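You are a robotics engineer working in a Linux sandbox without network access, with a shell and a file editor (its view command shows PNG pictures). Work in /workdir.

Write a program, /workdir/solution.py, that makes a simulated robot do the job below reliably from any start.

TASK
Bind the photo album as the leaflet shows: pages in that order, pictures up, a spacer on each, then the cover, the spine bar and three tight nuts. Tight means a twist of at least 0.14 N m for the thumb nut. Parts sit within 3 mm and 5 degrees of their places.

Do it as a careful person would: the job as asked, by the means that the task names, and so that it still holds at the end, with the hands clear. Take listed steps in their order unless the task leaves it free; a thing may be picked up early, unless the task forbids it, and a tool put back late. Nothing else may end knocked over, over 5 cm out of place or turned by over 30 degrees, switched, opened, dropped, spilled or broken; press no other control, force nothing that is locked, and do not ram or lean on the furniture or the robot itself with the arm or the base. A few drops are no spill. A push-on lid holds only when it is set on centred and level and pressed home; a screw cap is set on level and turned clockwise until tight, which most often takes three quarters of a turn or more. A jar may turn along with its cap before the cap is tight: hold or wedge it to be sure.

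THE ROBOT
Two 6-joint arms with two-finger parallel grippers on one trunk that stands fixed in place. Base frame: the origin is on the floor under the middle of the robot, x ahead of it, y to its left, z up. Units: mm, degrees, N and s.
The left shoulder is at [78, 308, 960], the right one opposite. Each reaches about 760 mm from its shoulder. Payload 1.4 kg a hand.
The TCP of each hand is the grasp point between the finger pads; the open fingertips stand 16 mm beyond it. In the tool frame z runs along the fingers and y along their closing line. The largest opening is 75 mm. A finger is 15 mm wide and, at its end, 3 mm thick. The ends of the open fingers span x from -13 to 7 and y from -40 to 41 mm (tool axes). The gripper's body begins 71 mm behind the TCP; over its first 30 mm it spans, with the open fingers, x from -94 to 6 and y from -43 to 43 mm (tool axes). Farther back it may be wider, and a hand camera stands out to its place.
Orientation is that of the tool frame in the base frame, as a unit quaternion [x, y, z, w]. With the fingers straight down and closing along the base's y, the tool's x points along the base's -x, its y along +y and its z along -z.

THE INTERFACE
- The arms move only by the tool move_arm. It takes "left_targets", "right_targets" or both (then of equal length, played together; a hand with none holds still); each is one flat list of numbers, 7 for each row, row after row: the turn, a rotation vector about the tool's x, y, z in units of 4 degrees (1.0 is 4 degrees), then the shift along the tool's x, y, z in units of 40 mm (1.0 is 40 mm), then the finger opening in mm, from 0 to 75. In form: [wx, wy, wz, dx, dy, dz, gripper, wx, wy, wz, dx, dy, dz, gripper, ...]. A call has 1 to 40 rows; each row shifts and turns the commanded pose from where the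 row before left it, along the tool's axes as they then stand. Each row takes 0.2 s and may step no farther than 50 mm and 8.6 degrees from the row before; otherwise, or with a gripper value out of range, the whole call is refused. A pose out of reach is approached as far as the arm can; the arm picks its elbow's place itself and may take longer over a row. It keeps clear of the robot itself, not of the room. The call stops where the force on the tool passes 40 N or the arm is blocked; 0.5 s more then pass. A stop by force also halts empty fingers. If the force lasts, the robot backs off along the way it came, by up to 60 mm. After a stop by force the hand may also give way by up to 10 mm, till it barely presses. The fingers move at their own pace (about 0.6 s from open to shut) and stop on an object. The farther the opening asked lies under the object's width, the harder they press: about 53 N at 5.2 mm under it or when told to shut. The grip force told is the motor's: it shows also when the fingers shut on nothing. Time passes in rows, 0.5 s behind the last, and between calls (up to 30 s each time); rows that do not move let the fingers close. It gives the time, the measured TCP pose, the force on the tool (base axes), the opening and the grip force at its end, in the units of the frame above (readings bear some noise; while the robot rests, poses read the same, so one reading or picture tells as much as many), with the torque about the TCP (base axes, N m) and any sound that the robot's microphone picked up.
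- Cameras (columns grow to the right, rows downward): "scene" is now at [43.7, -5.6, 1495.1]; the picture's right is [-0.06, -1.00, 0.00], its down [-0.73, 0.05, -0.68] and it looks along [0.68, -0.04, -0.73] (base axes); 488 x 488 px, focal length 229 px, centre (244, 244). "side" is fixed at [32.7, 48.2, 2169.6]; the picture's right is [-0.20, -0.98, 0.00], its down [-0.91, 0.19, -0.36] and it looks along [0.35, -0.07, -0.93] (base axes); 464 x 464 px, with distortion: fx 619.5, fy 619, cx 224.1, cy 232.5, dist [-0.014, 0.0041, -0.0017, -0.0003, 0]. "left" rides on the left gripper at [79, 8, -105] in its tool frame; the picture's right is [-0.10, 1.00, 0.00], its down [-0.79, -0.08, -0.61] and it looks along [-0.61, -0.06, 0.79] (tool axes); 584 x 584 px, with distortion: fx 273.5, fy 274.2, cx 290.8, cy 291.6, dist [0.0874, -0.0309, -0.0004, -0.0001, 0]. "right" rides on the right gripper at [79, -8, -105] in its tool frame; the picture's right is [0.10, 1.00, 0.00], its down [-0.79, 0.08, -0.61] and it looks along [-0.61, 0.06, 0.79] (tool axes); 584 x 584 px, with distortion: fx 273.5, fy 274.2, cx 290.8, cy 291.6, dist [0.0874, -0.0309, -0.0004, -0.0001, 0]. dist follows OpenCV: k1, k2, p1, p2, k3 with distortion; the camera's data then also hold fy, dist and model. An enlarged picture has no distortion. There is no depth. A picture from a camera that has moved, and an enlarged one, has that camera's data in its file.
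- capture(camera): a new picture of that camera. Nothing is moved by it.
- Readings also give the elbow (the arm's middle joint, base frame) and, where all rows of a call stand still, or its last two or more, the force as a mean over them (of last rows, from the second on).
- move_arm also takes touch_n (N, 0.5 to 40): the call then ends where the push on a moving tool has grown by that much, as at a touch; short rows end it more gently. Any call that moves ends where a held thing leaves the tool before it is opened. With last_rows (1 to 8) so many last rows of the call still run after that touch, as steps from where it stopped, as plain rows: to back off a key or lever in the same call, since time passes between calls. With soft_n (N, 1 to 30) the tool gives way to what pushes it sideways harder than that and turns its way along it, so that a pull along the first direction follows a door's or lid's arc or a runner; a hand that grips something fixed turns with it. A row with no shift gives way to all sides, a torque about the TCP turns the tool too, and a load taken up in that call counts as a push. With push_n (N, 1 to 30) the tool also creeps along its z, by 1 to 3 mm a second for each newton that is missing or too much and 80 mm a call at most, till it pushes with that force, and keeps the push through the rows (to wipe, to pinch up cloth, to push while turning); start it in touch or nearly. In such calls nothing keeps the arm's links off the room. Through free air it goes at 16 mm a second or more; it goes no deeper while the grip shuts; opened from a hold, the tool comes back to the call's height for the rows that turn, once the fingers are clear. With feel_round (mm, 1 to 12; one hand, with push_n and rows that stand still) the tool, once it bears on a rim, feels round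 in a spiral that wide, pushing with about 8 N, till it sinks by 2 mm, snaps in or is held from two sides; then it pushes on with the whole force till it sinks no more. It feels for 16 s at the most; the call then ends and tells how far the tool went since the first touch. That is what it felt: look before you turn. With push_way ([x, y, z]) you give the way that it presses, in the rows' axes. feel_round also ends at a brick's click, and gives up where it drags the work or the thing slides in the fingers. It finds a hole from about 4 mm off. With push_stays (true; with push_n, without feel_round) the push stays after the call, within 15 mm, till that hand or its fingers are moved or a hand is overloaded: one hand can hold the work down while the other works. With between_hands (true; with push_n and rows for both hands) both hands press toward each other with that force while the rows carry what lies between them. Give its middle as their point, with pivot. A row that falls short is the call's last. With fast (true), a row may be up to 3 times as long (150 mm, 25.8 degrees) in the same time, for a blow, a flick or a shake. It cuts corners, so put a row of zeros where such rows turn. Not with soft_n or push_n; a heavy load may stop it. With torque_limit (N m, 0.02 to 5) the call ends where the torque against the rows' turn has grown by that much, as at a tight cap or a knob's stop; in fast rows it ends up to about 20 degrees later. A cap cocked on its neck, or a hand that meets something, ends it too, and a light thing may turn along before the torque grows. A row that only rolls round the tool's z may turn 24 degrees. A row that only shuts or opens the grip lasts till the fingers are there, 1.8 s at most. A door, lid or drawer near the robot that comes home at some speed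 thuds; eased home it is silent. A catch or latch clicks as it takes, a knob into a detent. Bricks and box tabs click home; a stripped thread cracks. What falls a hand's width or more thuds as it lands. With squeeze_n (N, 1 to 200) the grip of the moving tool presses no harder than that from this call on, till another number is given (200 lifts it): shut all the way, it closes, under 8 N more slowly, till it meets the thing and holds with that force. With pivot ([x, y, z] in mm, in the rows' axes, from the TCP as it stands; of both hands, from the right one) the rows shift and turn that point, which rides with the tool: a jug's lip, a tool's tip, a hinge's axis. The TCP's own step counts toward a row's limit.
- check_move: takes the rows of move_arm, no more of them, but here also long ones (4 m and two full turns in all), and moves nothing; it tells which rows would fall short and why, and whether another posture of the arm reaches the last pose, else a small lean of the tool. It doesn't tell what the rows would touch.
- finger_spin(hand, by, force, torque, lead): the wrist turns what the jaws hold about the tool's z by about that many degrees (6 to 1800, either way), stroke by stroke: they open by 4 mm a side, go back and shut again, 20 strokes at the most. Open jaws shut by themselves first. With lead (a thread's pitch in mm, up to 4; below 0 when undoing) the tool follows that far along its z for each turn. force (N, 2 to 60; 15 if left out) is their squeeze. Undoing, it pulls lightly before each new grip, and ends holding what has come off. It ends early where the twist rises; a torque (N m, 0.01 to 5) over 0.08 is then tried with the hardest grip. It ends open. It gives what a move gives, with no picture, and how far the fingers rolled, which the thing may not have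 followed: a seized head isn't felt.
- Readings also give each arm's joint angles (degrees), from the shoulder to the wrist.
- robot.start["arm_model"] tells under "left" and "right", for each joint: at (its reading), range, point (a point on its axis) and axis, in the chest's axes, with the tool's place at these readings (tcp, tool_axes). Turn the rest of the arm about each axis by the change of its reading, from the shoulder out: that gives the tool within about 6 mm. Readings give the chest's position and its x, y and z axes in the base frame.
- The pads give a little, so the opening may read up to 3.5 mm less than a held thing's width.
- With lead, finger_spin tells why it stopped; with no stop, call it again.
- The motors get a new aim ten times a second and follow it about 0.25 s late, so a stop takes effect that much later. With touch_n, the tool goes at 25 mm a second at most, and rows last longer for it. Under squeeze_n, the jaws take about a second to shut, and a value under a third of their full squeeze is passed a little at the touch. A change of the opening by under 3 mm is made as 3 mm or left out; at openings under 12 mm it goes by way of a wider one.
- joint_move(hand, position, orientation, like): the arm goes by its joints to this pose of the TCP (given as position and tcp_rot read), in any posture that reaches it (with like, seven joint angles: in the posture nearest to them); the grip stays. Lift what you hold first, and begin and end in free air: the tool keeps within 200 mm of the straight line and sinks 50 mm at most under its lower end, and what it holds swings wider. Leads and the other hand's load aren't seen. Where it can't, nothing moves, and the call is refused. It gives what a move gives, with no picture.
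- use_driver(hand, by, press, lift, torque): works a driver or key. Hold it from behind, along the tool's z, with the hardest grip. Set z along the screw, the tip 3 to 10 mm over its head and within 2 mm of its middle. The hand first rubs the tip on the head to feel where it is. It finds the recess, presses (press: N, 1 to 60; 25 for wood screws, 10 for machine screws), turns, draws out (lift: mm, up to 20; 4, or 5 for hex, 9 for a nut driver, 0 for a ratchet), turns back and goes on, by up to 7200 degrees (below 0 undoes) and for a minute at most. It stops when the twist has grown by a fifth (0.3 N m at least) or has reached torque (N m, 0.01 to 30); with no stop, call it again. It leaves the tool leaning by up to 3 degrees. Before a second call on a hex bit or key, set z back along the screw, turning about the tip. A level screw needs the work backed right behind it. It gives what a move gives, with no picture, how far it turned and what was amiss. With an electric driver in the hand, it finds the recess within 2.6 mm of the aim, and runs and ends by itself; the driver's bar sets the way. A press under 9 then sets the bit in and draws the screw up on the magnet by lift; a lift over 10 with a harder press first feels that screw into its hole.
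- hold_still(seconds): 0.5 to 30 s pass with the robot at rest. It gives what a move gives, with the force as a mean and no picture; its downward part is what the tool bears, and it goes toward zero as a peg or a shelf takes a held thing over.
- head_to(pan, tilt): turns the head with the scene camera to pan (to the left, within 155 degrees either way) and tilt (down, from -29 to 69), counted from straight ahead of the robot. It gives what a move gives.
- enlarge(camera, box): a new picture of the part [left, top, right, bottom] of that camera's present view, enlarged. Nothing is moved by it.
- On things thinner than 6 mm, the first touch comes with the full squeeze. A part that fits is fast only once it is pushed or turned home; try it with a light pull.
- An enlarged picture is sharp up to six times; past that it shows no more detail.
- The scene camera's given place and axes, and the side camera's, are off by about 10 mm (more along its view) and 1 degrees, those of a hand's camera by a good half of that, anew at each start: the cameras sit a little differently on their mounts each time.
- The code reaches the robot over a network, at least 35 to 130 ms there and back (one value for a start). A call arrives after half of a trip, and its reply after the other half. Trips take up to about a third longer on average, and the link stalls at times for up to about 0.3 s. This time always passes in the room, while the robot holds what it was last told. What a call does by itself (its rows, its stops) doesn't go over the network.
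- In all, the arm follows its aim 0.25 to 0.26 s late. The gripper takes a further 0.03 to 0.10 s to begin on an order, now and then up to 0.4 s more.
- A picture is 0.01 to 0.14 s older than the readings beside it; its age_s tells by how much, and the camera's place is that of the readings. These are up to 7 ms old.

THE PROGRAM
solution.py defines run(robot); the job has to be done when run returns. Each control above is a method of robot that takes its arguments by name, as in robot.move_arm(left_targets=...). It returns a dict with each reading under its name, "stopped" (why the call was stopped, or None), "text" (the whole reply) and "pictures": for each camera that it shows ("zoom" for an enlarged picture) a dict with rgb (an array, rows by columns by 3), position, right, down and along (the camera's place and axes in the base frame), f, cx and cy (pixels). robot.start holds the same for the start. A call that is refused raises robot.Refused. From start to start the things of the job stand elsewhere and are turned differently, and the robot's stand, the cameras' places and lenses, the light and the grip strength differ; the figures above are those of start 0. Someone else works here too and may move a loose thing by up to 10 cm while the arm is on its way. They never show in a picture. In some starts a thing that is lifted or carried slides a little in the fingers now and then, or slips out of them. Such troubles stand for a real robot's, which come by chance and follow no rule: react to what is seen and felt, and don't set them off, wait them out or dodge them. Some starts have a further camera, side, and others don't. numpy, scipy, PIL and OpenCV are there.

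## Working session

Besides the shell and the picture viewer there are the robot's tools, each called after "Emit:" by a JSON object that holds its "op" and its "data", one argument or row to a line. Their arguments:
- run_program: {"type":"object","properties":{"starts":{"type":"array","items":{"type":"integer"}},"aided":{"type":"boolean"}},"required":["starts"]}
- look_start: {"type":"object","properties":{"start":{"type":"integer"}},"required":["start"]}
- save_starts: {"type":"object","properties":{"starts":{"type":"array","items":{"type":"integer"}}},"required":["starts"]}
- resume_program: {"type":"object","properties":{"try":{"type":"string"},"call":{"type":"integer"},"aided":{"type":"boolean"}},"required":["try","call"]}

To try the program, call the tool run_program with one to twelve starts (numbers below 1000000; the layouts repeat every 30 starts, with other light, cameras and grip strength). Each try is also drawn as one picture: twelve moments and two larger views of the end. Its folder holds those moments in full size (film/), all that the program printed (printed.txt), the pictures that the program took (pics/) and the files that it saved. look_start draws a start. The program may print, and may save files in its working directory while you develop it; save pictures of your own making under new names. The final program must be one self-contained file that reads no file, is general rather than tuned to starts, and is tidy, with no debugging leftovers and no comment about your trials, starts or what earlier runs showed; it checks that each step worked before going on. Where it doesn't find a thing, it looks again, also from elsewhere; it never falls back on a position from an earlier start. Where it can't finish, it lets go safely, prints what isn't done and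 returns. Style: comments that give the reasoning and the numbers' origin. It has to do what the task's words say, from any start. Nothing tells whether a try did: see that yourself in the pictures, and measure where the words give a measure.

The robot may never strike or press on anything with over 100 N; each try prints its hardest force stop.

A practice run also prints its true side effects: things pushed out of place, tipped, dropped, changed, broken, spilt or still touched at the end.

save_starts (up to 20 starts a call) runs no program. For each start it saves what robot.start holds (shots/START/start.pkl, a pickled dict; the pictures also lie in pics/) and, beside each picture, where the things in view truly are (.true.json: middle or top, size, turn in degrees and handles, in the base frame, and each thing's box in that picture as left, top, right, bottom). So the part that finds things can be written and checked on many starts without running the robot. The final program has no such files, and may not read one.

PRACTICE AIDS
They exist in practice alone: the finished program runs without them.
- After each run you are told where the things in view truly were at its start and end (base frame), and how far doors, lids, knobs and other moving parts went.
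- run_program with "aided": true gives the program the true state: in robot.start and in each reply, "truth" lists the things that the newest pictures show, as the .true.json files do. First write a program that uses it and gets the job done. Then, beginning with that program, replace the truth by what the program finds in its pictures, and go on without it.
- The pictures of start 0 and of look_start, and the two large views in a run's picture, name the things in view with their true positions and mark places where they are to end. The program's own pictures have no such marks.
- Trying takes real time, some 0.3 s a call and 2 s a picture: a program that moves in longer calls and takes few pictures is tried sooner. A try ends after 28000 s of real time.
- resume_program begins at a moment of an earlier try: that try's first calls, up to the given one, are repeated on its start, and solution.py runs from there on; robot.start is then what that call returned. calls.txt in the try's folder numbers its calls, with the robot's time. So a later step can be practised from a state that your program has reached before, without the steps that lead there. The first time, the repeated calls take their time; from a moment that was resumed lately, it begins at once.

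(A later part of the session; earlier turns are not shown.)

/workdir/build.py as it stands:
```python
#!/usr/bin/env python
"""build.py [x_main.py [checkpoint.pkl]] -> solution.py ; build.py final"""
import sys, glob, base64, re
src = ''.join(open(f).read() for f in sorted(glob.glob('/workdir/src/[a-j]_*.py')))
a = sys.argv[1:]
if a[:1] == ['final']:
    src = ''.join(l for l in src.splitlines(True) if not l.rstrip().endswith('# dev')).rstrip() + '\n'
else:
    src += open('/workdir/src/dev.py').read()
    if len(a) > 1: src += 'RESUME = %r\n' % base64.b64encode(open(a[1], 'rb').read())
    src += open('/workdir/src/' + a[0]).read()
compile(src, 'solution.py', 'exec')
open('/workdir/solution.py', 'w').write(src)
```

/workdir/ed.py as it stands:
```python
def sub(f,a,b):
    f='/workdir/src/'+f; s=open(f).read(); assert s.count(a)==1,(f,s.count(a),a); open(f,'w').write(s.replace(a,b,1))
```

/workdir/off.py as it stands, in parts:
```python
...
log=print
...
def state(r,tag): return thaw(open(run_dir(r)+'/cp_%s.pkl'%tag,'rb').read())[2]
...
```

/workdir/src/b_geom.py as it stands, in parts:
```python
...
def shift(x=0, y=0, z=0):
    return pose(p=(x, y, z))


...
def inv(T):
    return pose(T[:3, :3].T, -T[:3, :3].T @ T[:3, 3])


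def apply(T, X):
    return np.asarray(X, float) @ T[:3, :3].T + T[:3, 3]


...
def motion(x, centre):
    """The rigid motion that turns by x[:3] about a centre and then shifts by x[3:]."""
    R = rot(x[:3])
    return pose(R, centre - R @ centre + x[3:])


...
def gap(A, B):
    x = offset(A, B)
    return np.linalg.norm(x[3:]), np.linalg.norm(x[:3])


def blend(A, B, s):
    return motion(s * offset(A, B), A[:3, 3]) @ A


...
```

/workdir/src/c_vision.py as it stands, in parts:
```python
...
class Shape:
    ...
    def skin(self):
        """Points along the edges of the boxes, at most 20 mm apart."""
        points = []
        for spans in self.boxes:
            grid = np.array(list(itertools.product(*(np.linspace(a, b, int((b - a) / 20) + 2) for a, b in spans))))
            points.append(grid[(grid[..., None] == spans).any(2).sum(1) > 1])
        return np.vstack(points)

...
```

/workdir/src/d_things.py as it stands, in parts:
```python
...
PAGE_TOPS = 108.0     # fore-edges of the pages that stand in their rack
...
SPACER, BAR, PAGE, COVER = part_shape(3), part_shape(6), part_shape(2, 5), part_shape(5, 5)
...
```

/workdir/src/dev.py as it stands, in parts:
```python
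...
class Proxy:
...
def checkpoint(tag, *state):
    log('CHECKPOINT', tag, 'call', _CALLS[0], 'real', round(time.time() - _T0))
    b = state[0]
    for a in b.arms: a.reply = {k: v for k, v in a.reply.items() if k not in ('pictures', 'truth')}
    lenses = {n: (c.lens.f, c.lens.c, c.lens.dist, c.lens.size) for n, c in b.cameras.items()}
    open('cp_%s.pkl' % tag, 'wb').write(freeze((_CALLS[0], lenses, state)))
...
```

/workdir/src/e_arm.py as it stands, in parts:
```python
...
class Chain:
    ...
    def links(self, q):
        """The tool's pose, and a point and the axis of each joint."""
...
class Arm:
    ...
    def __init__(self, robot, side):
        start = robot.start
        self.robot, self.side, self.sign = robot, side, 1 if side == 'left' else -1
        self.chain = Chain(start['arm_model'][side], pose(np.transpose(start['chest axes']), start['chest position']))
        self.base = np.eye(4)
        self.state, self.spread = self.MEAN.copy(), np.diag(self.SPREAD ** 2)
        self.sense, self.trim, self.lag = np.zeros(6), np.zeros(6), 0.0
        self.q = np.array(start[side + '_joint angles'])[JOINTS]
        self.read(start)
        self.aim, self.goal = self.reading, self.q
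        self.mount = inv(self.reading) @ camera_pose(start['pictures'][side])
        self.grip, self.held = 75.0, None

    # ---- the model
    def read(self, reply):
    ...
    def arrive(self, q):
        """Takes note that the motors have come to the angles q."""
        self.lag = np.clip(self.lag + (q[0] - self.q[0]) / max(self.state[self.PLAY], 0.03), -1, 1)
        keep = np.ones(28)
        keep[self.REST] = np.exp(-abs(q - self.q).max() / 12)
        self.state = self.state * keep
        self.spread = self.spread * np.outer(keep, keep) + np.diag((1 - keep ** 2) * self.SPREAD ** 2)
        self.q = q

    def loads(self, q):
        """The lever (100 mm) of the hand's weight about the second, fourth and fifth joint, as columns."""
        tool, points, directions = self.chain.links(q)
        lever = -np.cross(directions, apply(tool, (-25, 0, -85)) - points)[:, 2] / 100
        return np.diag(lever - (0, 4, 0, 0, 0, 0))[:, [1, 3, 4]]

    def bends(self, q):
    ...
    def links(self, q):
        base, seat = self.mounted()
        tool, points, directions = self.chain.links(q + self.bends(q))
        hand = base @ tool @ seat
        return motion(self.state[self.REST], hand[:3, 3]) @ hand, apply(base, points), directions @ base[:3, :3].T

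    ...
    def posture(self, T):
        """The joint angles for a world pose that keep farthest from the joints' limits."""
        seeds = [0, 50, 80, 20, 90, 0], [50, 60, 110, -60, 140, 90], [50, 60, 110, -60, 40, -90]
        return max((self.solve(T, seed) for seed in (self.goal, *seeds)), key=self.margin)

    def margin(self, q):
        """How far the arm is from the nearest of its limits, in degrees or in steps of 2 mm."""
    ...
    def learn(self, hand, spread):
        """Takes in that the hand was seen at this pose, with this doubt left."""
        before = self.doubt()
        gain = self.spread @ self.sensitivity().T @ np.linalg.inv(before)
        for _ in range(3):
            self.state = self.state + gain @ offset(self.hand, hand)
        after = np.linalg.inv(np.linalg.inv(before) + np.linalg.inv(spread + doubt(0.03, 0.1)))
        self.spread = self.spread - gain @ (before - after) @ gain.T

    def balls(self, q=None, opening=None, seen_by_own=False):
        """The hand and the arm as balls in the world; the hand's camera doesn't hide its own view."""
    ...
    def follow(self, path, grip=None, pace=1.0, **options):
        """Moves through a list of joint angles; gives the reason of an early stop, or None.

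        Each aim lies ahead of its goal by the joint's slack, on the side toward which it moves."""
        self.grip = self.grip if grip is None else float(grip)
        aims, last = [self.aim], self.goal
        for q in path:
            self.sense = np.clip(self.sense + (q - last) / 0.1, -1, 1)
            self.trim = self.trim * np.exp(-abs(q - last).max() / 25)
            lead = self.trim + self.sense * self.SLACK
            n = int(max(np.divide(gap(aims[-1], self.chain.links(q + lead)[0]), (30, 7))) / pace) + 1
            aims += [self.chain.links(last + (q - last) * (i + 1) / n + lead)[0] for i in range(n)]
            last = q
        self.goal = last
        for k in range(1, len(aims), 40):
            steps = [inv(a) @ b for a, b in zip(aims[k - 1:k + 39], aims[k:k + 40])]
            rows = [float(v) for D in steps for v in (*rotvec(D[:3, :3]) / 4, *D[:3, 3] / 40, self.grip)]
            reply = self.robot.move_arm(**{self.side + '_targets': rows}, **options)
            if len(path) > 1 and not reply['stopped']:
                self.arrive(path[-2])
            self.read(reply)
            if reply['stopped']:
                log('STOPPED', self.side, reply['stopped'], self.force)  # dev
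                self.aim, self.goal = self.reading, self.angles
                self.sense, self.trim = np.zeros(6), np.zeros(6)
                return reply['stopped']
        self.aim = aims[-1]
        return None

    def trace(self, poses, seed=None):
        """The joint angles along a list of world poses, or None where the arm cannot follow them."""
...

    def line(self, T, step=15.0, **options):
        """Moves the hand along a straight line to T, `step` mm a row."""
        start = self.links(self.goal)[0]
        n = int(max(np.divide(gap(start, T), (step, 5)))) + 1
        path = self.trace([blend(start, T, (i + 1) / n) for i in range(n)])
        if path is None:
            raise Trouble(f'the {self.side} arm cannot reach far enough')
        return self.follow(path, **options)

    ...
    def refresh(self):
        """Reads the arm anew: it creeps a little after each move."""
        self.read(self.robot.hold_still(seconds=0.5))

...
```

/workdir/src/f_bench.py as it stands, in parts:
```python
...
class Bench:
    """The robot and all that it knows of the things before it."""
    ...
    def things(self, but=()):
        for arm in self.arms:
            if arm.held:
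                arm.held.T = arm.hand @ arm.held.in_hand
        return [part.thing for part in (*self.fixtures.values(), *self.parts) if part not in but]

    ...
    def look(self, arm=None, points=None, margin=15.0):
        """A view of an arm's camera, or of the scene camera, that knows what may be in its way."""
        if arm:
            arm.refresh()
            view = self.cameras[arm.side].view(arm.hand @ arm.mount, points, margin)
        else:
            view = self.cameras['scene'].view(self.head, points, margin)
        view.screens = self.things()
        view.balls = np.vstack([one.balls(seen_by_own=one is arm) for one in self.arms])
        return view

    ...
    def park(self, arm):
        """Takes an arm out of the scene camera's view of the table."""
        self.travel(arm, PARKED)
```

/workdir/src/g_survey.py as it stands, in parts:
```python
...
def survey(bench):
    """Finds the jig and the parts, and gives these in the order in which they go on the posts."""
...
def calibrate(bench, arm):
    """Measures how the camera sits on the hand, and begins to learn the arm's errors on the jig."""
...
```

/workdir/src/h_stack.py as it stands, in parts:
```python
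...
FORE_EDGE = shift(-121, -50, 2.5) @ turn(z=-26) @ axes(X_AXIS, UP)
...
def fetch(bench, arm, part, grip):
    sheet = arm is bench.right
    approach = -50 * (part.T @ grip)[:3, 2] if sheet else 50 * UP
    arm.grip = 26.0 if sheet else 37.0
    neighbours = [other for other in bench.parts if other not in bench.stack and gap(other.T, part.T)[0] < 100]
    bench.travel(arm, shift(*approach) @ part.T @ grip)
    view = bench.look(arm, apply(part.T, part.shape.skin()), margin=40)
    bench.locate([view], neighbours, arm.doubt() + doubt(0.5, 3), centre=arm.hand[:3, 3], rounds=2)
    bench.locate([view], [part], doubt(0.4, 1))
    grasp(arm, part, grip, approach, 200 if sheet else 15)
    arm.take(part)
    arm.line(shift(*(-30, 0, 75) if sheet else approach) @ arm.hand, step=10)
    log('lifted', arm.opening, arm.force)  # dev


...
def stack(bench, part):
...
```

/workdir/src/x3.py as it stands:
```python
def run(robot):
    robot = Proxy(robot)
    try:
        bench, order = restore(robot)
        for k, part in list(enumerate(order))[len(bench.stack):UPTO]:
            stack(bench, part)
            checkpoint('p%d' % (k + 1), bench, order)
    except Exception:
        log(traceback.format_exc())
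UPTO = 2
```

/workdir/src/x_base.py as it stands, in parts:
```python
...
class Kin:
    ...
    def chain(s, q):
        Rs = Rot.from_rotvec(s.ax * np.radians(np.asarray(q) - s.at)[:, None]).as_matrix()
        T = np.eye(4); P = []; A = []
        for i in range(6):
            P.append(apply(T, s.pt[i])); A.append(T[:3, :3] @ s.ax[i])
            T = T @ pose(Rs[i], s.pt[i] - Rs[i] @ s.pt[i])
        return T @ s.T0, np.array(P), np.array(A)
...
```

View /workdir/v/m.png

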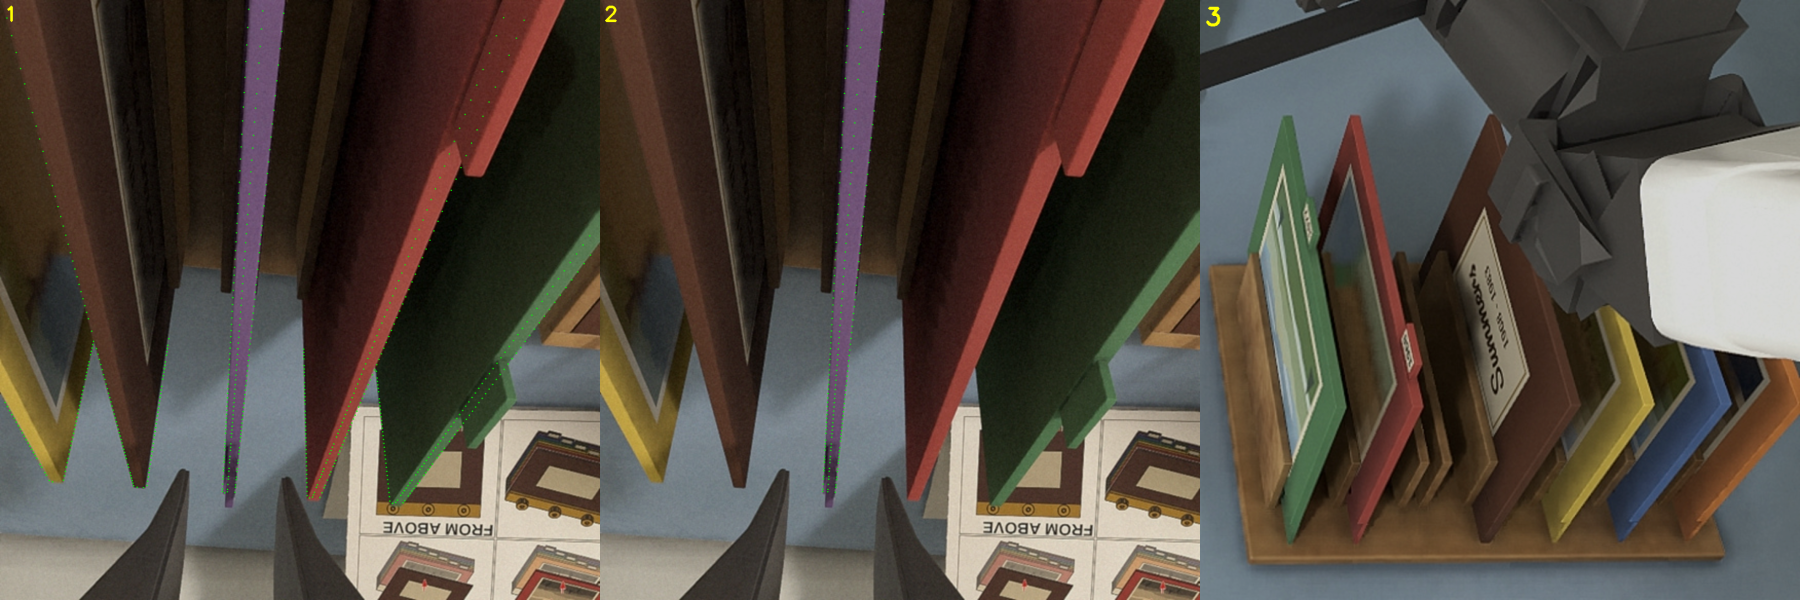

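```bash
cd /workdir; cat > /tmp/e.py <<'EOF'
from ed import sub
sub('e_arm.py', """        self.sense, self.trim, self.lag = np.zeros(6), np.zeros(6), 0.0
""", """        self.sense, self.trim, self.lag = np.zeros(6), np.zeros(6), 0.0
        self.grip, self.held = 75.0, None
""")
sub('e_arm.py', """start['pictures'][side])
        self.grip, self.held = 75.0, None
""", """start['pictures'][side])
""")
sub('e_arm.py', """        self.q = q

""", """        self.q = q
        self.carry_load()

    def carry_load(self):
        if self.held:
            self.held.T = self.hand @ self.held.in_hand

""")
sub('e_arm.py', """(before - after) @ gain.T
""", """(before - after) @ gain.T
        self.carry_load()
""")
sub('f_bench.py', """        for arm in self.arms:
            if arm.held:
                arm.held.T = arm.hand @ arm.held.in_hand
        return [part""", """        return [part""")
sub('f_bench.py', """        if arm:
            arm.refresh()
""", """        if arm:
            arm.refresh()
""")
sub('e_arm.py', """            n = int(max(np.divide(gap(aims[-1], self.chain.links(q + lead)[0]), (30, 7))) / pace) + 1
            aims += [self.chain.links(last + (q - last) * (i + 1) / n + lead)[0] for i in range(n)]
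            last = q
""", """            n, longest = 0, 1.0
            while longest >= 1:      # rows of at most 30 mm and 7 degrees
                n = int(n * longest) + 1
                poses = [self.chain.links(last + (q - last) * (i + 1) / n + lead)[0] for i in range(n)]
                longest = max(max(np.divide(gap(a, b), (30, 7))) for a, b in zip(aims[-1:] + poses, poses)) / pace
            aims += poses
            last = q
""")
EOF
python /tmp/e.py; python build.py x3.py runs/013_start6/cp_ready.pkl
```

```text
(no output)
```

Emit:
{"op": "resume_program", "data": {
  "try": "013_start6",
  "call": 44,
  "aided": true
}}

```text
start 6: the program ran to its end; ended at 202 s after 119 calls; force stops 0; side effects: none; picture: runs/019_start6/film.png
truly, at the start (base frame, mm): purple album page middle [470.0, -245.0, 824.0], turned 90.0 degrees; spacer strip middle [480.0, 173.0, 756.0], turned -90.0 degrees; blue album page middle [470.0, -347.0, 824.0], turned 90.0 degrees; spacer strip middle [480.0, 217.0, 756.0], turned -90.0 degrees; green album page middle [470.0, -177.0, 824.0], turned 90.0 degrees; spacer strip middle [480.0, 261.0, 756.0], turned -90.0 degrees; yellow album page middle [470.0, -313.0, 824.0], turned 90.0 degrees; spacer strip middle [480.0, 305.0, 756.0], turned -90.0 degrees; orange album page middle [470.0, -381.0, 824.0], turned 90.0 degrees; spacer strip middle [480.0, 349.0, 756.0], turned -90.0 degrees; red album page middle [470.0, -211.0, 824.0], turned 90.0 degrees; spacer strip middle [480.0, 393.0, 756.0], turned -90.0 degrees; album front cover middle [470.0, -280.0, 818.0], turned 90.0 degrees; spine bar middle [480.0, 437.0, 758.0], turned -90.0 degrees; thumb nut middle [328.0, 101.0,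 747.0], turned 76.0 degrees; thumb nut middle [384.0, 3.0, 747.0], turned 29.0 degrees
truly, at the end (base frame, mm): purple album page middle [478.0, 11.0, 782.0], turned 180.0 degrees; spacer strip middle [544.0, 9.0, 783.0], turned -180.0 degrees; blue album page middle [470.0, -347.0, 824.0], turned 90.0 degrees; spacer strip middle [480.0, 217.0, 756.0], turned -90.0 degrees; green album page middle [470.0, -177.0, 824.0], turned 90.0 degrees; spacer strip middle [480.0, 261.0, 756.0], turned -90.0 degrees; yellow album page middle [470.0, -313.0, 824.0], turned 90.0 degrees; spacer strip middle [480.0, 305.0, 756.0], turned -90.0 degrees; orange album page middle [470.0, -381.0, 824.0], turned 90.0 degrees; spacer strip middle [480.0, 349.0, 756.0], turned -90.0 degrees; red album page middle [470.0, -211.0, 824.0], turned 90.0 degrees; spacer strip middle [480.0, 393.0, 756.0], turned -90.0 degrees; album front cover middle [470.0, -280.0, 818.0], turned 90.0 degrees; spine bar middle [480.0, 437.0, 758.0], turned -90.0 degrees; thumb nut middle [328.0, 101.0, 747.0], turned 76.0 degrees; thumb nut middle [384.0, 3.0, 747.0], turned 29.0 degrees
```

```bash
cd /workdir; ./lg
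```

```text
/workdir/runs/019_start6

way page [-35.   77.    2.5] -168 [2. 0. 0.] 8
  locate page [0.45] [-0.53 -0.04  0.03 -2.2  -1.76  0.35] [0.13 0.17 0.05 0.38 0.13 0.13] #1
  locate page [0.5] [-0.01  0.06  0.06 -0.    0.07 -0.01] [0.36 0.4  0.08 1.   0.44 0.91] #2
at grasp [0.04 0.05 0.17 0.19 0.51 0.48] [3.6 1.  1.8]
shut 4.3 59.3 [-0.04 -0.02  0.11  0.49 -0.57  0.55] [-0.7  0.7  0.5]
lifted 4.3 [-0.1 -0.7 -1.7]
  locate page [0.77] [ 0.45  0.12  0.29  1.72  0.5  -2.14] [0.12 0.18 0.14 1.22 0.16 1.01] #3
  locate page [0.67] [ 0.09  0.42 -0.21  0.87 -1.61  2.76] [0.07 0.1  0.44 1.14 1.08 0.23] #4
at grasp [-0.14 -0.08 -0.36 -0.4  -0.17  0.73] [-0.3 -1.3  1.1]
shut 4.3 58.9 [-0.09  0.07 -0.27 -0.37  0.07  0.33] [-0.3 -0.7 -0.2]
  fix left 0.63 [-0.29 -0.01 -0.09  1.79 -0.75  0.39] [0.28 0.24 0.22 0.91 0.64 0.36] #5
  locate page [0.56 0.71] [ 0.15 -0.06  0.62 -0.34  3.04 -0.34] [0.06 0.09 0.11 0.19 0.15 0.11] #6 #7
high holes [ 1.38  3.32 69.34  0.71  3.28 71.47  0.03  3.24 73.61] F [-1.5 -0.2  0.5] q [  6.  60. 104. -71.  19.  84.] open 4.3
  fix left 0.69 [-0.14 -0.13  0.12 -1.05  0.81  0.49] [0.05 0.09 0.13 0.35 0.15 0.13] #8
  locate page [0.63 0.67] [ 0.01  0.23 -0.14  0.25 -0.9  -0.02] [0.05 0.08 0.11 0.18 0.16 0.1 ] #9 #10
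hover holes [-0.84 -0.1  55.61 -0.85 -0.13 57.39 -0.86 -0.16 59.17] F [-0.4  0.5  0.1] q [  6.  63. 102. -73.  19.  85.] open 4.3
  fix left 0.69 [-0.   -0.01  0.04 -0.24  0.49  0.08] [0.05 0.08 0.11 0.33 0.16 0.14] #11
  locate page [0.62 0.65] [-0.01  0.05 -0.07  0.42 -0.09 -0.01] [0.05 0.08 0.11 0.18 0.16 0.1 ] #12 #13
hover holes [-0.11  0.18 52.9   0.11  0.14 55.16  0.33  0.09 57.41] F [-0.9 -0.6 -0.7] q [  6.  63. 102. -71.  19.  83.] open 4.3
  fix left 0.63 [ 0.01 -0.05 -0.06  0.46  0.18  0.69] [0.12 0.13 0.12 0.35 0.26 0.31] #14
  locate page [0.59 0.69] [-0.18 -0.15 -0.06 -0.03  0.25  0.01] [0.05 0.09 0.11 0.18 0.15 0.1 ] #15 #16
seen holes [ 2.07 -0.54 50.58  2.64 -0.57 52.44  3.21 -0.61 54.3 ] F [-1.9  0.3  1.5] q [  6.  65. 100. -74.  19.  83.] open 4.3
  fix left 0.74 [ 0.   -0.02 -0.03  0.06 -0.12  0.44] [0.14 0.11 0.12 0.37 0.29 0.19] #17
  locate page [0.61 0.67] [ 0.13  0.12  0.1  -0.21 -0.18  0.  ] [0.05 0.08 0.11 0.18 0.16 0.1 ] #18 #19
hover holes [-1.19 -0.02 51.44 -1.08 -0.06 53.58 -0.96 -0.1  55.72] F [-0.9  0.   0. ] q [  6.  63. 102. -72.  19.  84.] open 4.3
  fix left 0.69 [-0.05  0.02 -0.01 -0.25 -0.07 -0.24] [0.05 0.07 0.1  0.31 0.14 0.12] #20
  locate page [0.62 0.66] [ 0.04 -0.02  0.   -0.12 -0.13  0.03] [0.05 0.08 0.11 0.18 0.16 0.1 ] #21 #22
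hover holes [-0.45  0.42 52.46 -0.34  0.38 54.55 -0.22  0.34 56.65] F [-1.2 -0.7  0.4] q [  6.  63. 102. -72.  19.  84.] open 4.3
  fix left 0.72 [ 0.01 -0.04 -0.04 -0.04  0.16  0.15] [0.1  0.09 0.1  0.31 0.21 0.14] #23
  locate page [0.59 0.68] [-0.06  0.01 -0.03  0.32 -0.02 -0.01] [0.06 0.09 0.11 0.19 0.15 0.11] #24 #25
seen holes [-0.74  0.33 40.76 -0.11  0.29 42.84  0.51  0.25 44.92] F [-1.6  0.3  0.6] q [  6.  66. 100. -73.  18.  83.] open 4.3
low 16 holes [ 0.13  0.83 17.44  0.28  0.78 19.69  0.44  0.74 21.94] F [-2.  -0.1  0.7] q [  6.  70.  98. -75.  19.  83.] open 4.3
placed page 0.6316841778550305
  locate page [0.68] [ 0.17  0.1  -0.07 -0.04 -0.01 -0.22] [0.44 0.18 0.24 0.39 0.24 0.59] #26
CHECKPOINT p1 call 122 real 121
way spacer [  0. -24.  11.] -90 [  0.   0. 180.] 8
  locate spacer [0.66] [-0.05  0.18 -0.08 -0.    1.18 -0.11] [0.2  0.1  0.05 0.14 0.23 0.21] #27
  locate spacer [0.76] [-0.03  0.17 -0.05 -0.33  0.02  0.3 ] [0.39 0.17 0.07 0.31 0.08 0.3 ] #28
at grasp [ 0.01 -0.01  0.    0.34  0.2  -0.96] [-4.6  3.1  1.8]
shut 21.1 15.7 [-0.06 -0.12 -0.05  1.79 -0.51 -0.26] [-1.   1.3  1.2]
lifted 21.1 [-1.1  0.  -2.2]
  fix left 0.64 [ 0.02  0.28  0.2   0.4   0.46 -1.86] [0.23 0.16 0.07 0.22 0.18 0.63] #29
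  locate spacer [0.55 0.72] [-0.37 -0.96  0.01 -0.53  0.61 -0.74] [0.11 0.82 0.09 0.17 0.22 0.13] #30 #31
high holes [  -0.45  118.1    69.5    -0.04    2.11   70.02    0.38 -113.89   70.54] F [-4.4  1.3 -1.3] q [ 24.  57.  48.  55.  59. -61.] open 21.1
  fix left 0.66 [-0.08  0.03  0.08 -0.2  -0.27 -0.17] [0.2  0.15 0.06 0.18 0.27 0.57] #32
  locate spacer [0.57 0.71] [-0.18 -0.08  0.03 -0.    0.15  0.07] [0.11 0.37 0.08 0.1  0.23 0.12] #33 #34
hover holes [  -0.4   115.8    55.75   -0.57   -0.2    55.93   -0.74 -116.2    56.11] F [-4.4  1.2 -0.4] q [ 24.  60.  45.  56.  59. -61.] open 21.1
  fix left 0.63 [-0.08  0.03  0.06  0.1   0.28 -0.66] [0.16 0.13 0.06 0.16 0.16 0.45] #35
  locate spacer [0.52 0.66] [-0.14 -0.06  0.07  0.09  0.32  0.19] [0.12 0.37 0.09 0.1  0.23 0.13] #36 #37
hover holes [   0.17  115.76   57.49    0.23   -0.24   57.87    0.28 -116.24   58.25] F [-4.4  1.7 -0.2] q [ 24.  60.  44.  57.  59. -61.] open 21.1
  fix left 0.6 [-0.03  0.01 -0.02 -0.19 -0.49  0.06] [0.15 0.13 0.07 0.15 0.28 0.51] #38
  locate spacer [0.55 0.75] [ 0.16 -0.27 -0.01 -0.03 -0.43  0.18] [0.11 0.67 0.09 0.15 0.2  0.13] #39 #40
seen holes [  -0.03  115.41   45.77    0.15   -0.59   45.57    0.32 -116.59   45.37] F [ 0.7 -0.4  0.5] q [ 25.  61.  46.  55.  59. -61.] open 21.1
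low 13 holes [  -0.17  115.61   16.77   -0.06   -0.39   16.56    0.04 -116.39   16.35] F [-0.8  0.6  0.9] q [ 24.  62.  50.  50.  59. -61.] open 21.1
placed spacer 0.6329447459170456
  locate spacer [0.77] [-0.2  -0.48 -0.05 -0.01 -0.36 -0.4 ] [0.57 1.74 0.38 0.39 0.22 0.59] #41
CHECKPOINT p2 call 163 real 181
```

View /workdir/runs/019_start6/film.png

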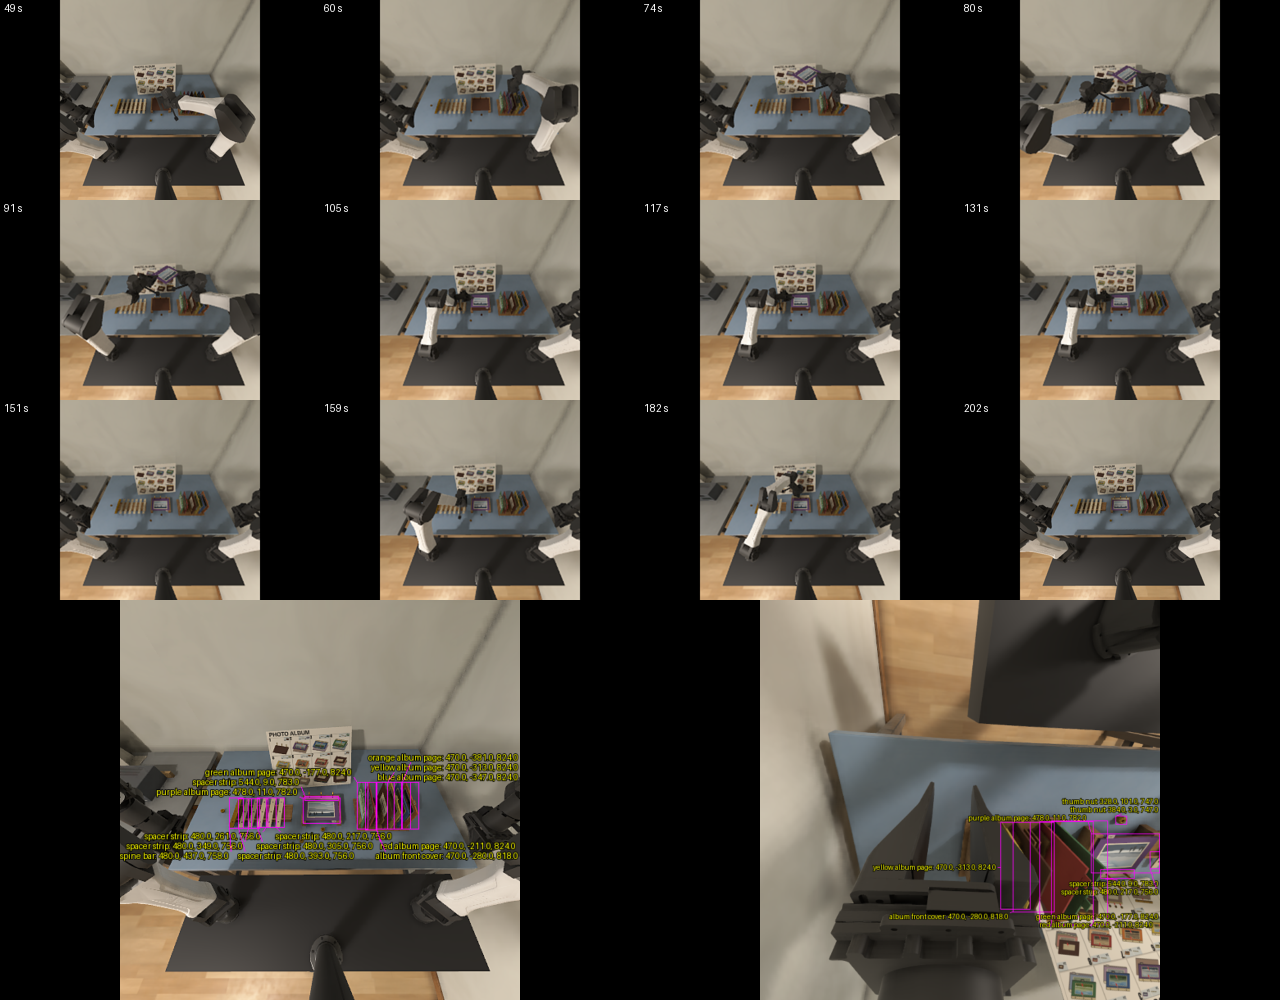

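```bash
cd /workdir; tail -3 runs/019_start6/calls.txt | cut -c1-200; sed -i 's/^UPTO = 2/UPTO = 14/' src/x3.py; python build.py x3.py runs/019_start6/cp_p2.pkl
```

```text
161 195.4 s move_arm
162 201.5 s move_arm
163 201.7 s enlarge
```

Emit:
{"op": "resume_program", "data": {
  "try": "019_start6",
  "call": 163,
  "aided": true
}}

```text
start 6: the program ran to its end; ended at 218 s after 11 calls; force stops 0; side effects: album blue is still touched; picture: runs/020_start6/film.png
truly, at the start (base frame, mm): purple album page middle [470.0, -245.0, 824.0], turned 90.0 degrees; spacer strip middle [480.0, 173.0, 756.0], turned -90.0 degrees; blue album page middle [470.0, -347.0, 824.0], turned 90.0 degrees; spacer strip middle [480.0, 217.0, 756.0], turned -90.0 degrees; green album page middle [470.0, -177.0, 824.0], turned 90.0 degrees; spacer strip middle [480.0, 261.0, 756.0], turned -90.0 degrees; yellow album page middle [470.0, -313.0, 824.0], turned 90.0 degrees; spacer strip middle [480.0, 305.0, 756.0], turned -90.0 degrees; orange album page middle [470.0, -381.0, 824.0], turned 90.0 degrees; spacer strip middle [480.0, 349.0, 756.0], turned -90.0 degrees; red album page middle [470.0, -211.0, 824.0], turned 90.0 degrees; spacer strip middle [480.0, 393.0, 756.0], turned -90.0 degrees; album front cover middle [470.0, -280.0, 818.0], turned 90.0 degrees; spine bar middle [480.0, 437.0, 758.0], turned -90.0 degrees; thumb nut middle [328.0, 101.0, 747.0], turned 76.0 degrees; thumb nut middle [384.0, 3.0, 747.0], turned 29.0 degrees
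truly, at the end (base frame, mm): purple album page middle [498.0, 141.0, 775.0], turned 148.0 degrees; spacer strip middle [483.0, 172.0, 756.0], turned -90.0 degrees; blue album page middle [439.0, -348.0, 898.0], turned 30.0 degrees; spacer strip middle [476.0, 244.0, 758.0], turned -82.0 degrees; green album page middle [470.0, -177.0, 824.0], turned 90.0 degrees; spacer strip middle [479.0, 267.0, 756.0], turned -82.0 degrees; yellow album page middle [470.0, -313.0, 824.0], turned 90.0 degrees; spacer strip middle [480.0, 305.0, 756.0], turned -90.0 degrees; orange album page middle [470.0, -381.0, 824.0], turned 90.0 degrees; spacer strip middle [480.0, 349.0, 756.0], turned -90.0 degrees; red album page middle [470.0, -211.0, 824.0], turned 90.0 degrees; spacer strip middle [480.0, 393.0, 756.0], turned -90.0 degrees; album front cover middle [470.0, -280.0, 818.0], turned 90.0 degrees; spine bar middle [480.0, 437.0, 758.0], turned -90.0 degrees; thumb nut middle [328.0, 101.0, 747.0], turned 76.0 degrees; thumb nut middle [384.0, 3.0, 747.0], turned 29.0 degrees
```

```bash
cd /workdir; ./lg | grep -v '^  fix\|^  locate' | cut -c1-170
```

```text
/workdir/runs/020_start6

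way page [-35.   77.    2.5] -168 [2. 0. 0.] 8
at grasp [ 0.16 -0.15 -0.06  0.25 -0.14  1.06] [-1.8  0.4 -2.2]
shut 4.3 59.0 [-0.15  0.04 -0.2   0.09 -1.19  2.64] [-3.1  1.3  0.8]
lifted 4.3 [7. 0. 0.]
Traceback (most recent call last):
  File "solution.py", line 1298, in run
    stack(bench, part)
    ~~~~~^^^^^^^^^^^^^
  File "solution.py", line 1236, in stack
    hand_over(bench, part, way)
    ~~~~~~~~~^^^^^^^^^^^^^^^^^^
  File "solution.py", line 1156, in hand_over
    bench.travel(giver, giver.base @ MEETING @ inv(part.in_hand))
    ~~~~~~~~~~~~^^^^^^^^^^^^^^^^^^^^^^^^^^^^^^^^^^^^^^^^^^^^^^^^^
  File "solution.py", line 917, in travel
    if arm.follow(self.route(arm, goal), **options):
                  ~~~~~~~~~~^^^^^^^^^^^
  File "solution.py", line 910, in route
    raise Trouble(f'the {arm.side} arm finds no free way')
<run_path>.Trouble: the right arm finds no free way
```

```bash
cd /workdir; ls runs/020_start6 runs/019_start6 | head -80 | tr '\n' ' '; echo; paste <(sed -n '40,70p;155,175p' runs/019_start6/calls.txt) <(sed -n '40,70p;155,175p' runs/020_start6/calls.txt); head -5 runs/020_start6/calls.txt; cat runs/020_start6/printed.txt | head
```

```text
runs/019_start6: calls.txt cp_p1.pkl cp_p2.pkl d001.pkl d002.pkl d003.pkl d004.pkl d005.pkl d006.pkl d007.pkl d008.pkl d009.pkl d010.pkl d011.pkl d012.pkl d013.pkl d014.pkl d015.pkl d016.pkl d017.pkl d018.pkl d019.pkl d020.pkl d021.pkl d022.pkl d023.pkl d024.pkl d025.pkl d026.pkl d027.pkl d028.pkl d029.pkl d030.pkl d031.pkl d032.pkl d033.pkl d034.pkl d035.pkl d036.pkl d037.pkl d038.pkl d039.pkl d040.pkl d041.pkl film film.png log.txt pics printed.txt solution.py  runs/020_start6: calls.txt d001.pkl d002.pkl film film.png log.txt pics printed.txt solution.py 
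40 47.5 s hold_still	40 47.5 s hold_still
41 47.7 s enlarge	41 47.7 s enlarge
42 48.8 s hold_still	42 48.8 s hold_still
43 49.0 s enlarge	43 49.0 s enlarge
44 54.6 s move_arm	44 54.6 s move_arm
45 55.9 s move_arm	45 55.9 s move_arm
46 59.9 s move_arm	46 59.9 s move_arm
47 61.1 s hold_still	47 61.1 s hold_still
48 61.2 s enlarge	48 61.2 s enlarge
49 62.5 s move_arm	49 62.5 s move_arm
50 64.0 s move_arm	50 64.0 s move_arm
51 65.0 s move_arm	51 65.0 s move_arm
52 67.5 s move_arm	52 67.5 s move_arm
53 74.0 s move_arm	53 74.0 s move_arm
54 74.2 s enlarge	54 74.2 s enlarge
55 80.1 s move_arm	55 80.1 s move_arm
56 81.3 s hold_still	56 81.3 s hold_still
57 81.4 s enlarge	57 81.4 s enlarge
58 82.6 s move_arm	58 82.6 s move_arm
59 83.4 s move_arm	59 83.4 s move_arm
60 84.8 s move_arm	60 84.9 s move_arm
61 85.7 s move_arm	61 85.8 s move_arm
62 86.5 s move_arm	62 86.6 s move_arm
63 87.4 s move_arm	63 87.5 s move_arm
64 88.2 s move_arm	64 88.3 s move_arm
65 89.1 s move_arm	65 89.2 s move_arm
66 90.1 s move_arm	66 90.2 s move_arm
67 91.2 s move_arm	67 91.2 s move_arm
68 92.3 s hold_still	68 92.4 s hold_still
69 93.7 s move_arm	69 93.8 s move_arm
70 99.5 s move_arm	70 99.6 s move_arm
155 188.7 s move_arm	155 189.5 s move_arm
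156 189.8 s hold_still	156 190.6 s hold_still
157 189.9 s enlarge	157 190.8 s enlarge
158 190.2 s enlarge	158 191.0 s enlarge
159 192.6 s move_arm	159 193.4 s move_arm
160 193.6 s move_arm	160 194.4 s move_arm
161 195.4 s move_arm	161 196.2 s move_arm
162 201.5 s move_arm	162 202.3 s move_arm
163 201.7 s enlarge	163 202.4 s enlarge
	164 203.8 s move_arm
	165 207.6 s move_arm
	166 208.7 s hold_still
	167 208.8 s enlarge
	168 210.1 s move_arm
	169 211.6 s move_arm
	170 212.4 s move_arm
	171 213.3 s move_arm
	172 214.1 s move_arm
	173 215.2 s move_arm
	174 217.6 s move_arm
1 1.2 s move_arm
2 2.3 s move_arm
3 3.4 s head_to
4 3.6 s capture
5 3.8 s enlarge
```

View /workdir/runs/020_start6/film.png

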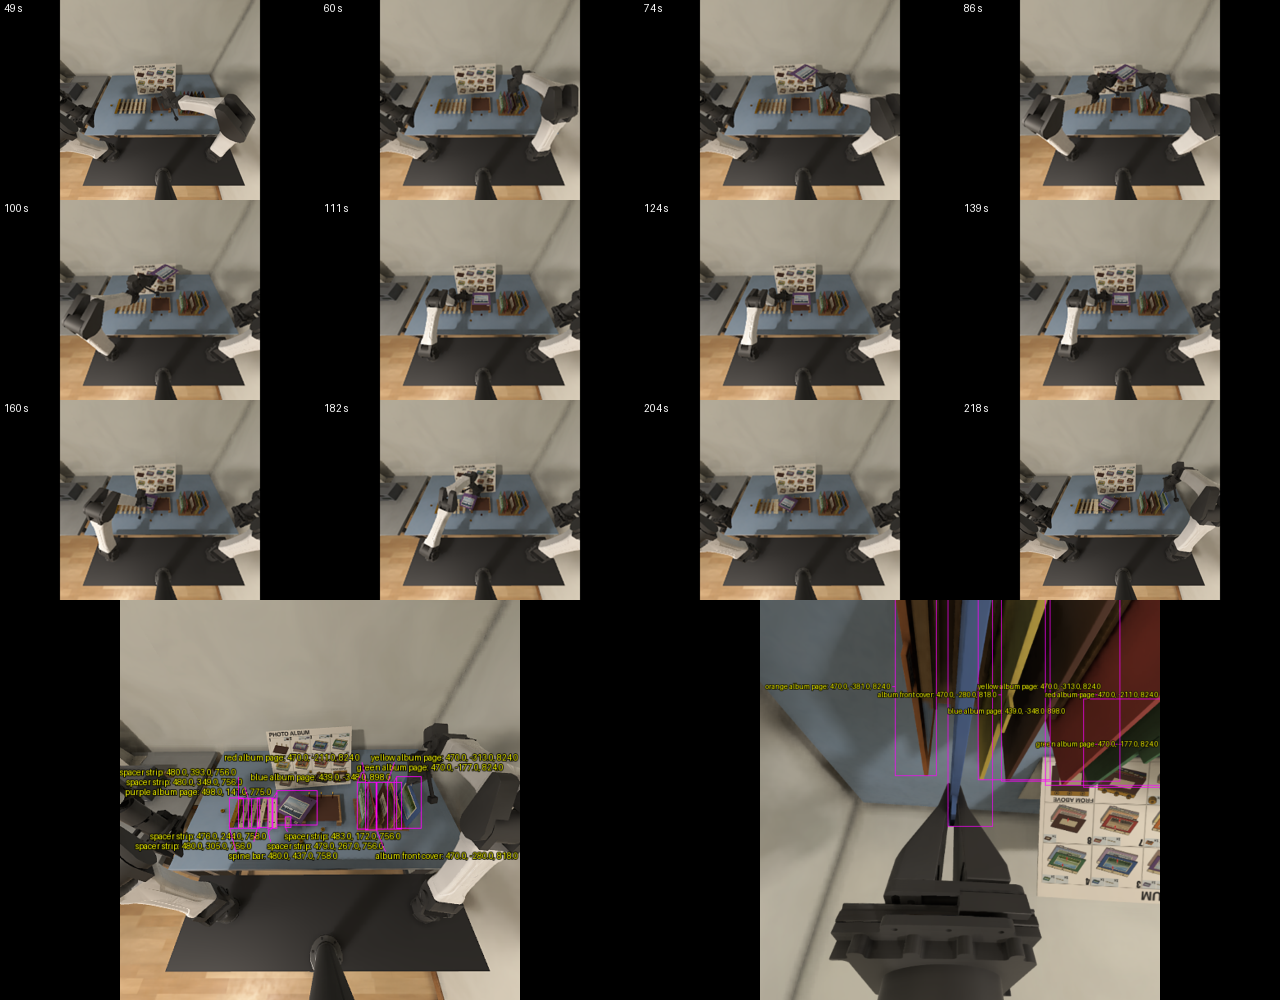

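```bash
cd /workdir; cat > t.py <<'EOF'
exec(open('/workdir/off.py').read())
bench, order = state('013','ready')
arm=bench.right; base0=arm.base.copy()
print(base0[:3,3], order[0].T)
for X in (420,470,520):
  for yy in (-90-391,-90-187,10-391,10-187,110-391,110-187):
    arm.base=shift(470-X,0,0)@base0
    T=order[0].T.copy(); T[1,3]=yy-10-2.5
    g=T@FORE_EDGE; q=arm.posture(g); res=[]
    for a in (0,20,40,60):
      for dx in (-90,-60,-30,0,30):
        up=shift(z=70)@g
        H=shift(dx)@motion(np.r_[0,-a,0,0,0,0],g[:3,3])@g
        low=apply(H@inv(FORE_EDGE),PAGE.skin())[:,2].min()
        H=shift(z=PAGE_TOPS+30-low)@H
        path=arm.trace([blend(g,up,s) for s in (.5,1)]+[blend(up,H,s) for s in (.25,.5,.75,1)],q)
        res.append((round(min(map(arm.margin,path)),1) if path else -1,a,dx))
    print(X,yy,round(arm.margin(q),1),[r[0] for r in res])
EOF
python t.py
```

```text
[-546.05   -0.51 -769.93] [[  -0.     -1.      0.    -73.93]
 [  -0.01    0.      1.   -257.67]
 [  -1.      0.     -0.01  -21.84]
 [   0.      0.      0.      1.  ]]
420 -481 58.6 [np.float64(23.1), np.float64(22.6), np.float64(21.1), np.float64(18.2), np.float64(12.6), np.float64(38.7), np.float64(40.6), np.float64(41.7), np.float64(41.9), np.float64(41.2), np.float64(43.7), np.float64(43.7), np.float64(43.7), np.float64(43.7), np.float64(43.7), np.float64(36.2), np.float64(41.1), np.float64(43.7), np.float64(43.7), np.float64(43.7)]
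420 -277 64.5 [np.float64(27.3), np.float64(27.5), np.float64(26.9), np.float64(25.3), np.float64(22.5), np.float64(43.3), np.float64(45.4), np.float64(46.7), np.float64(47.4), np.float64(47.2), np.float64(49.1), np.float64(49.1), np.float64(49.1), np.float64(49.1), np.float64(49.1), np.float64(29.2), np.float64(31.4), np.float64(34.5), np.float64(38.4), np.float64(43.0)]
420 -381 63.6 [np.float64(26.8), np.float64(26.8), np.float64(26.1), np.float64(24.3), np.float64(21.2), np.float64(42.6), np.float64(44.7), np.float64(46.0), np.float64(46.6), np.float64(46.4), np.float64(48.3), np.float64(48.3), np.float64(48.3), np.float64(48.3), np.float64(48.3), np.float64(30.5), np.float64(32.9), np.float64(36.2), np.float64(40.1), np.float64(44.8)]
420 -177 61.3 [np.float64(25.0), np.float64(24.9), np.float64(24.0), np.float64(21.9), np.float64(18.2), np.float64(40.7), np.float64(42.8), np.float64(44.0), np.float64(44.5), np.float64(44.1), np.float64(46.2), np.float64(46.2), np.float64(46.2), np.float64(46.2), np.float64(46.2), np.float64(33.3), np.float64(35.9), np.float64(39.2), np.float64(43.2), np.float64(46.2)]
420 -281 64.5 [np.float64(27.3), np.float64(27.5), np.float64(26.9), np.float64(25.4), np.float64(22.6), np.float64(43.3), np.float64(45.4), np.float64(46.8), np.float64(47.4), np.float64(47.3), np.float64(49.1), np.float64(49.1), np.float64(49.1), np.float64(49.1), np.float64(49.1), np.float64(29.1), np.float64(31.3), np.float64(34.4), np.float64(38.3), np.float64(42.9)]
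420 -77 54.0 [np.float64(19.2), np.float64(18.1), np.float64(15.8), np.float64(11.2), -1, np.float64(34.6), np.float64(36.4), np.float64(37.2), np.float64(37.1), np.float64(35.9), np.float64(39.2), np.float64(39.2), np.float64(39.2), np.float64(39.2), np.float64(39.2), np.float64(31.4), np.float64(36.5), np.float64(39.2), np.float64(39.2), np.float64(39.2)]
470 -481 53.7 [np.float64(21.7), np.float64(19.4), np.float64(15.0), -1, -1, np.float64(38.7), np.float64(38.7), np.float64(38.7), np.float64(38.7), np.float64(33.1), np.float64(38.7), np.float64(38.7), np.float64(38.7), np.float64(38.7), np.float64(38.7), np.float64(38.7), np.float64(38.7), np.float64(38.7), np.float64(38.7), np.float64(38.7)]
470 -277 60.2 [np.float64(27.2), np.float64(26.0), np.float64(23.6), np.float64(19.6), np.float64(11.1), np.float64(45.3), np.float64(45.3), np.float64(45.3), np.float64(45.3), np.float64(45.0), np.float64(45.3), np.float64(45.3), np.float64(45.3), np.float64(45.3), np.float64(45.3), np.float64(33.3), np.float64(37.0), np.float64(41.4), np.float64(45.3), np.float64(45.3)]
470 -381 59.2 [np.float64(26.4), np.float64(25.1), np.float64(22.5), np.float64(17.9), -1, np.float64(44.4), np.float64(44.4), np.float64(44.4), np.float64(44.4), np.float64(43.8), np.float64(44.4), np.float64(44.4), np.float64(44.4), np.float64(44.4), np.float64(44.4), np.float64(35.0), np.float64(38.7), np.float64(43.2), np.float64(44.4), np.float64(44.4)]
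470 -177 56.8 [np.float64(24.4), np.float64(22.8), np.float64(19.7), np.float64(14.0), -1, np.float64(42.0), np.float64(42.0), np.float64(42.0), np.float64(42.0), np.float64(41.2), np.float64(42.0), np.float64(42.0), np.float64(42.0), np.float64(42.0), np.float64(42.0), np.float64(38.0), np.float64(41.8), np.float64(42.0), np.float64(42.0), np.float64(42.0)]
470 -281 60.3 [np.float64(27.2), np.float64(26.0), np.float64(23.7), np.float64(19.6), np.float64(11.2), np.float64(45.4), np.float64(45.4), np.float64(45.4), np.float64(45.4), np.float64(45.0), np.float64(45.4), np.float64(45.4), np.float64(45.4), np.float64(45.4), np.float64(45.4), np.float64(33.3), np.float64(36.9), np.float64(41.3), np.float64(45.4), np.float64(45.4)]
470 -77 48.7 [np.float64(16.8), np.float64(13.1), np.float64(2.7), -1, -1, np.float64(33.1), np.float64(33.1), np.float64(33.1), np.float64(33.1), np.float64(19.0), np.float64(33.1), np.float64(33.1), np.float64(33.1), np.float64(33.1), np.float64(33.1), np.float64(33.1), np.float64(33.1), np.float64(33.1), np.float64(33.1), np.float64(33.1)]
520 -481 41.4 [np.float64(16.8), np.float64(9.0), -1, -1, -1, np.float64(22.4), np.float64(22.4), np.float64(22.4), np.float64(22.4), -1, np.float64(22.4), np.float64(22.4), np.float64(22.4), np.float64(22.4), np.float64(22.4), np.float64(22.4), np.float64(22.4), np.float64(22.4), np.float64(22.4), np.float64(22.4)]
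520 -277 53.8 [np.float64(24.6), np.float64(21.2), np.float64(15.0), -1, -1, np.float64(38.6), np.float64(38.6), np.float64(38.6), np.float64(38.6), np.float64(29.8), np.float64(38.6), np.float64(38.6), np.float64(38.6), np.float64(38.6), np.float64(38.6), np.float64(38.6), np.float64(38.6), np.float64(38.6), np.float64(38.6), np.float64(38.6)]
520 -381 52.6 [np.float64(23.5), np.float64(19.7), np.float64(12.3), -1, -1, np.float64(37.2), np.float64(37.2), np.float64(37.2), np.float64(37.2), np.float64(25.8), np.float64(37.2), np.float64(37.2), np.float64(37.2), np.float64(37.2), np.float64(37.2), np.float64(37.2), np.float64(37.2), np.float64(37.2), np.float64(37.2), np.float64(37.2)]
520 -177 49.9 [np.float64(20.9), np.float64(16.4), -1, -1, -1, np.float64(34.1), np.float64(34.1), np.float64(34.1), np.float64(34.1), np.float64(17.7), np.float64(34.1), np.float64(34.1), np.float64(34.1), np.float64(34.1), np.float64(34.1), np.float64(34.1), np.float64(34.1), np.float64(34.1), np.float64(34.1), np.float64(34.1)]
520 -281 53.8 [np.float64(24.6), np.float64(21.2), np.float64(15.0), -1, -1, np.float64(38.6), np.float64(38.6), np.float64(38.6), np.float64(38.6), np.float64(30.0), np.float64(38.6), np.float64(38.6), np.float64(38.6), np.float64(38.6), np.float64(38.6), np.float64(38.6), np.float64(38.6), np.float64(38.6), np.float64(38.6), np.float64(38.6)]
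520 -77 30.1 [-1, -1, -1, -1, -1, -1, -1, -1, -1, -1, -1, -1, -1, -1, -1, -1, -1, -1, -1, -1]
```

```bash
cd /workdir; cat > /tmp/e.py <<'EOF'
from ed import sub
sub('e_arm.py', '''    def line(self, T, step=15.0, **options):
        """Moves the hand along a straight line to T, `step` mm a row."""
        start = self.links(self.goal)[0]
        n = int(max(np.divide(gap(start, T), (step, 5)))) + 1
        path = self.trace([blend(start, T, (i + 1) / n) for i in range(n)])
''', '''    def line(self, *corners, step=15.0, **options):
        """Moves the hand along straight lines through these poses, `step` mm a row."""
        poses = []
        for A, B in itertools.pairwise([self.links(self.goal)[0], *corners]):
            n = int(max(np.divide(gap(A, B), (step, 5)))) + 1
            poses += [blend(A, B, (i + 1) / n) for i in range(n)]
        path = self.trace(poses)
''')
sub('h_stack.py', '''    arm.line(shift(*(-30, 0, 75) if sheet else approach) @ arm.hand, step=10)
''', '''    if sheet:
        # Up past the dividers, then swung forward in its own plane till it is over the other sheets' tabs.
        swung = part.T @ motion(np.r_[0, 0, -40, 0, 0, 0], grip[:3, 3])
        rise = PAGE_TOPS + 35 - apply(swung, part.shape.skin())[:, 2].min()
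        arm.line(shift(-30, 0, 70) @ arm.hand, shift(-60, 0, rise) @ swung @ part.in_hand_inv, step=10)
    else:
        arm.line(shift(*approach) @ arm.hand, step=10)
'''.replace('part.in_hand_inv','inv(part.in_hand)'))
EOF
python /tmp/e.py; cat > t.py <<'EOF'
exec(open('/workdir/off.py').read())
bench, order = state('013','ready')
p=order[0]; g=FORE_EDGE
print((p.T@g)[:3,2], (p.T @ motion(np.r_[0, 0, -40, 0, 0, 0], g[:3, 3])@g)[:3,2])
EOF
python t.py
cat > src/x2.py <<'EOF'
def run(robot):
    robot = Proxy(robot)
    try:
        bench = Bench(robot)
        order = survey(bench)
        for arm in bench.arms:
            calibrate(bench, arm)
            log(arm.state)
            bench.park(arm)
        checkpoint('ready', bench, order)
        for k, part in enumerate(order):
            stack(bench, part)
            checkpoint('p%d' % (k + 1), bench, order)
    except Exception:
        log(traceback.format_exc())
EOF
python build.py x2.py
```

```text
[ 0.44 -0.01 -0.9 ] [ 0.91 -0.   -0.41]
```

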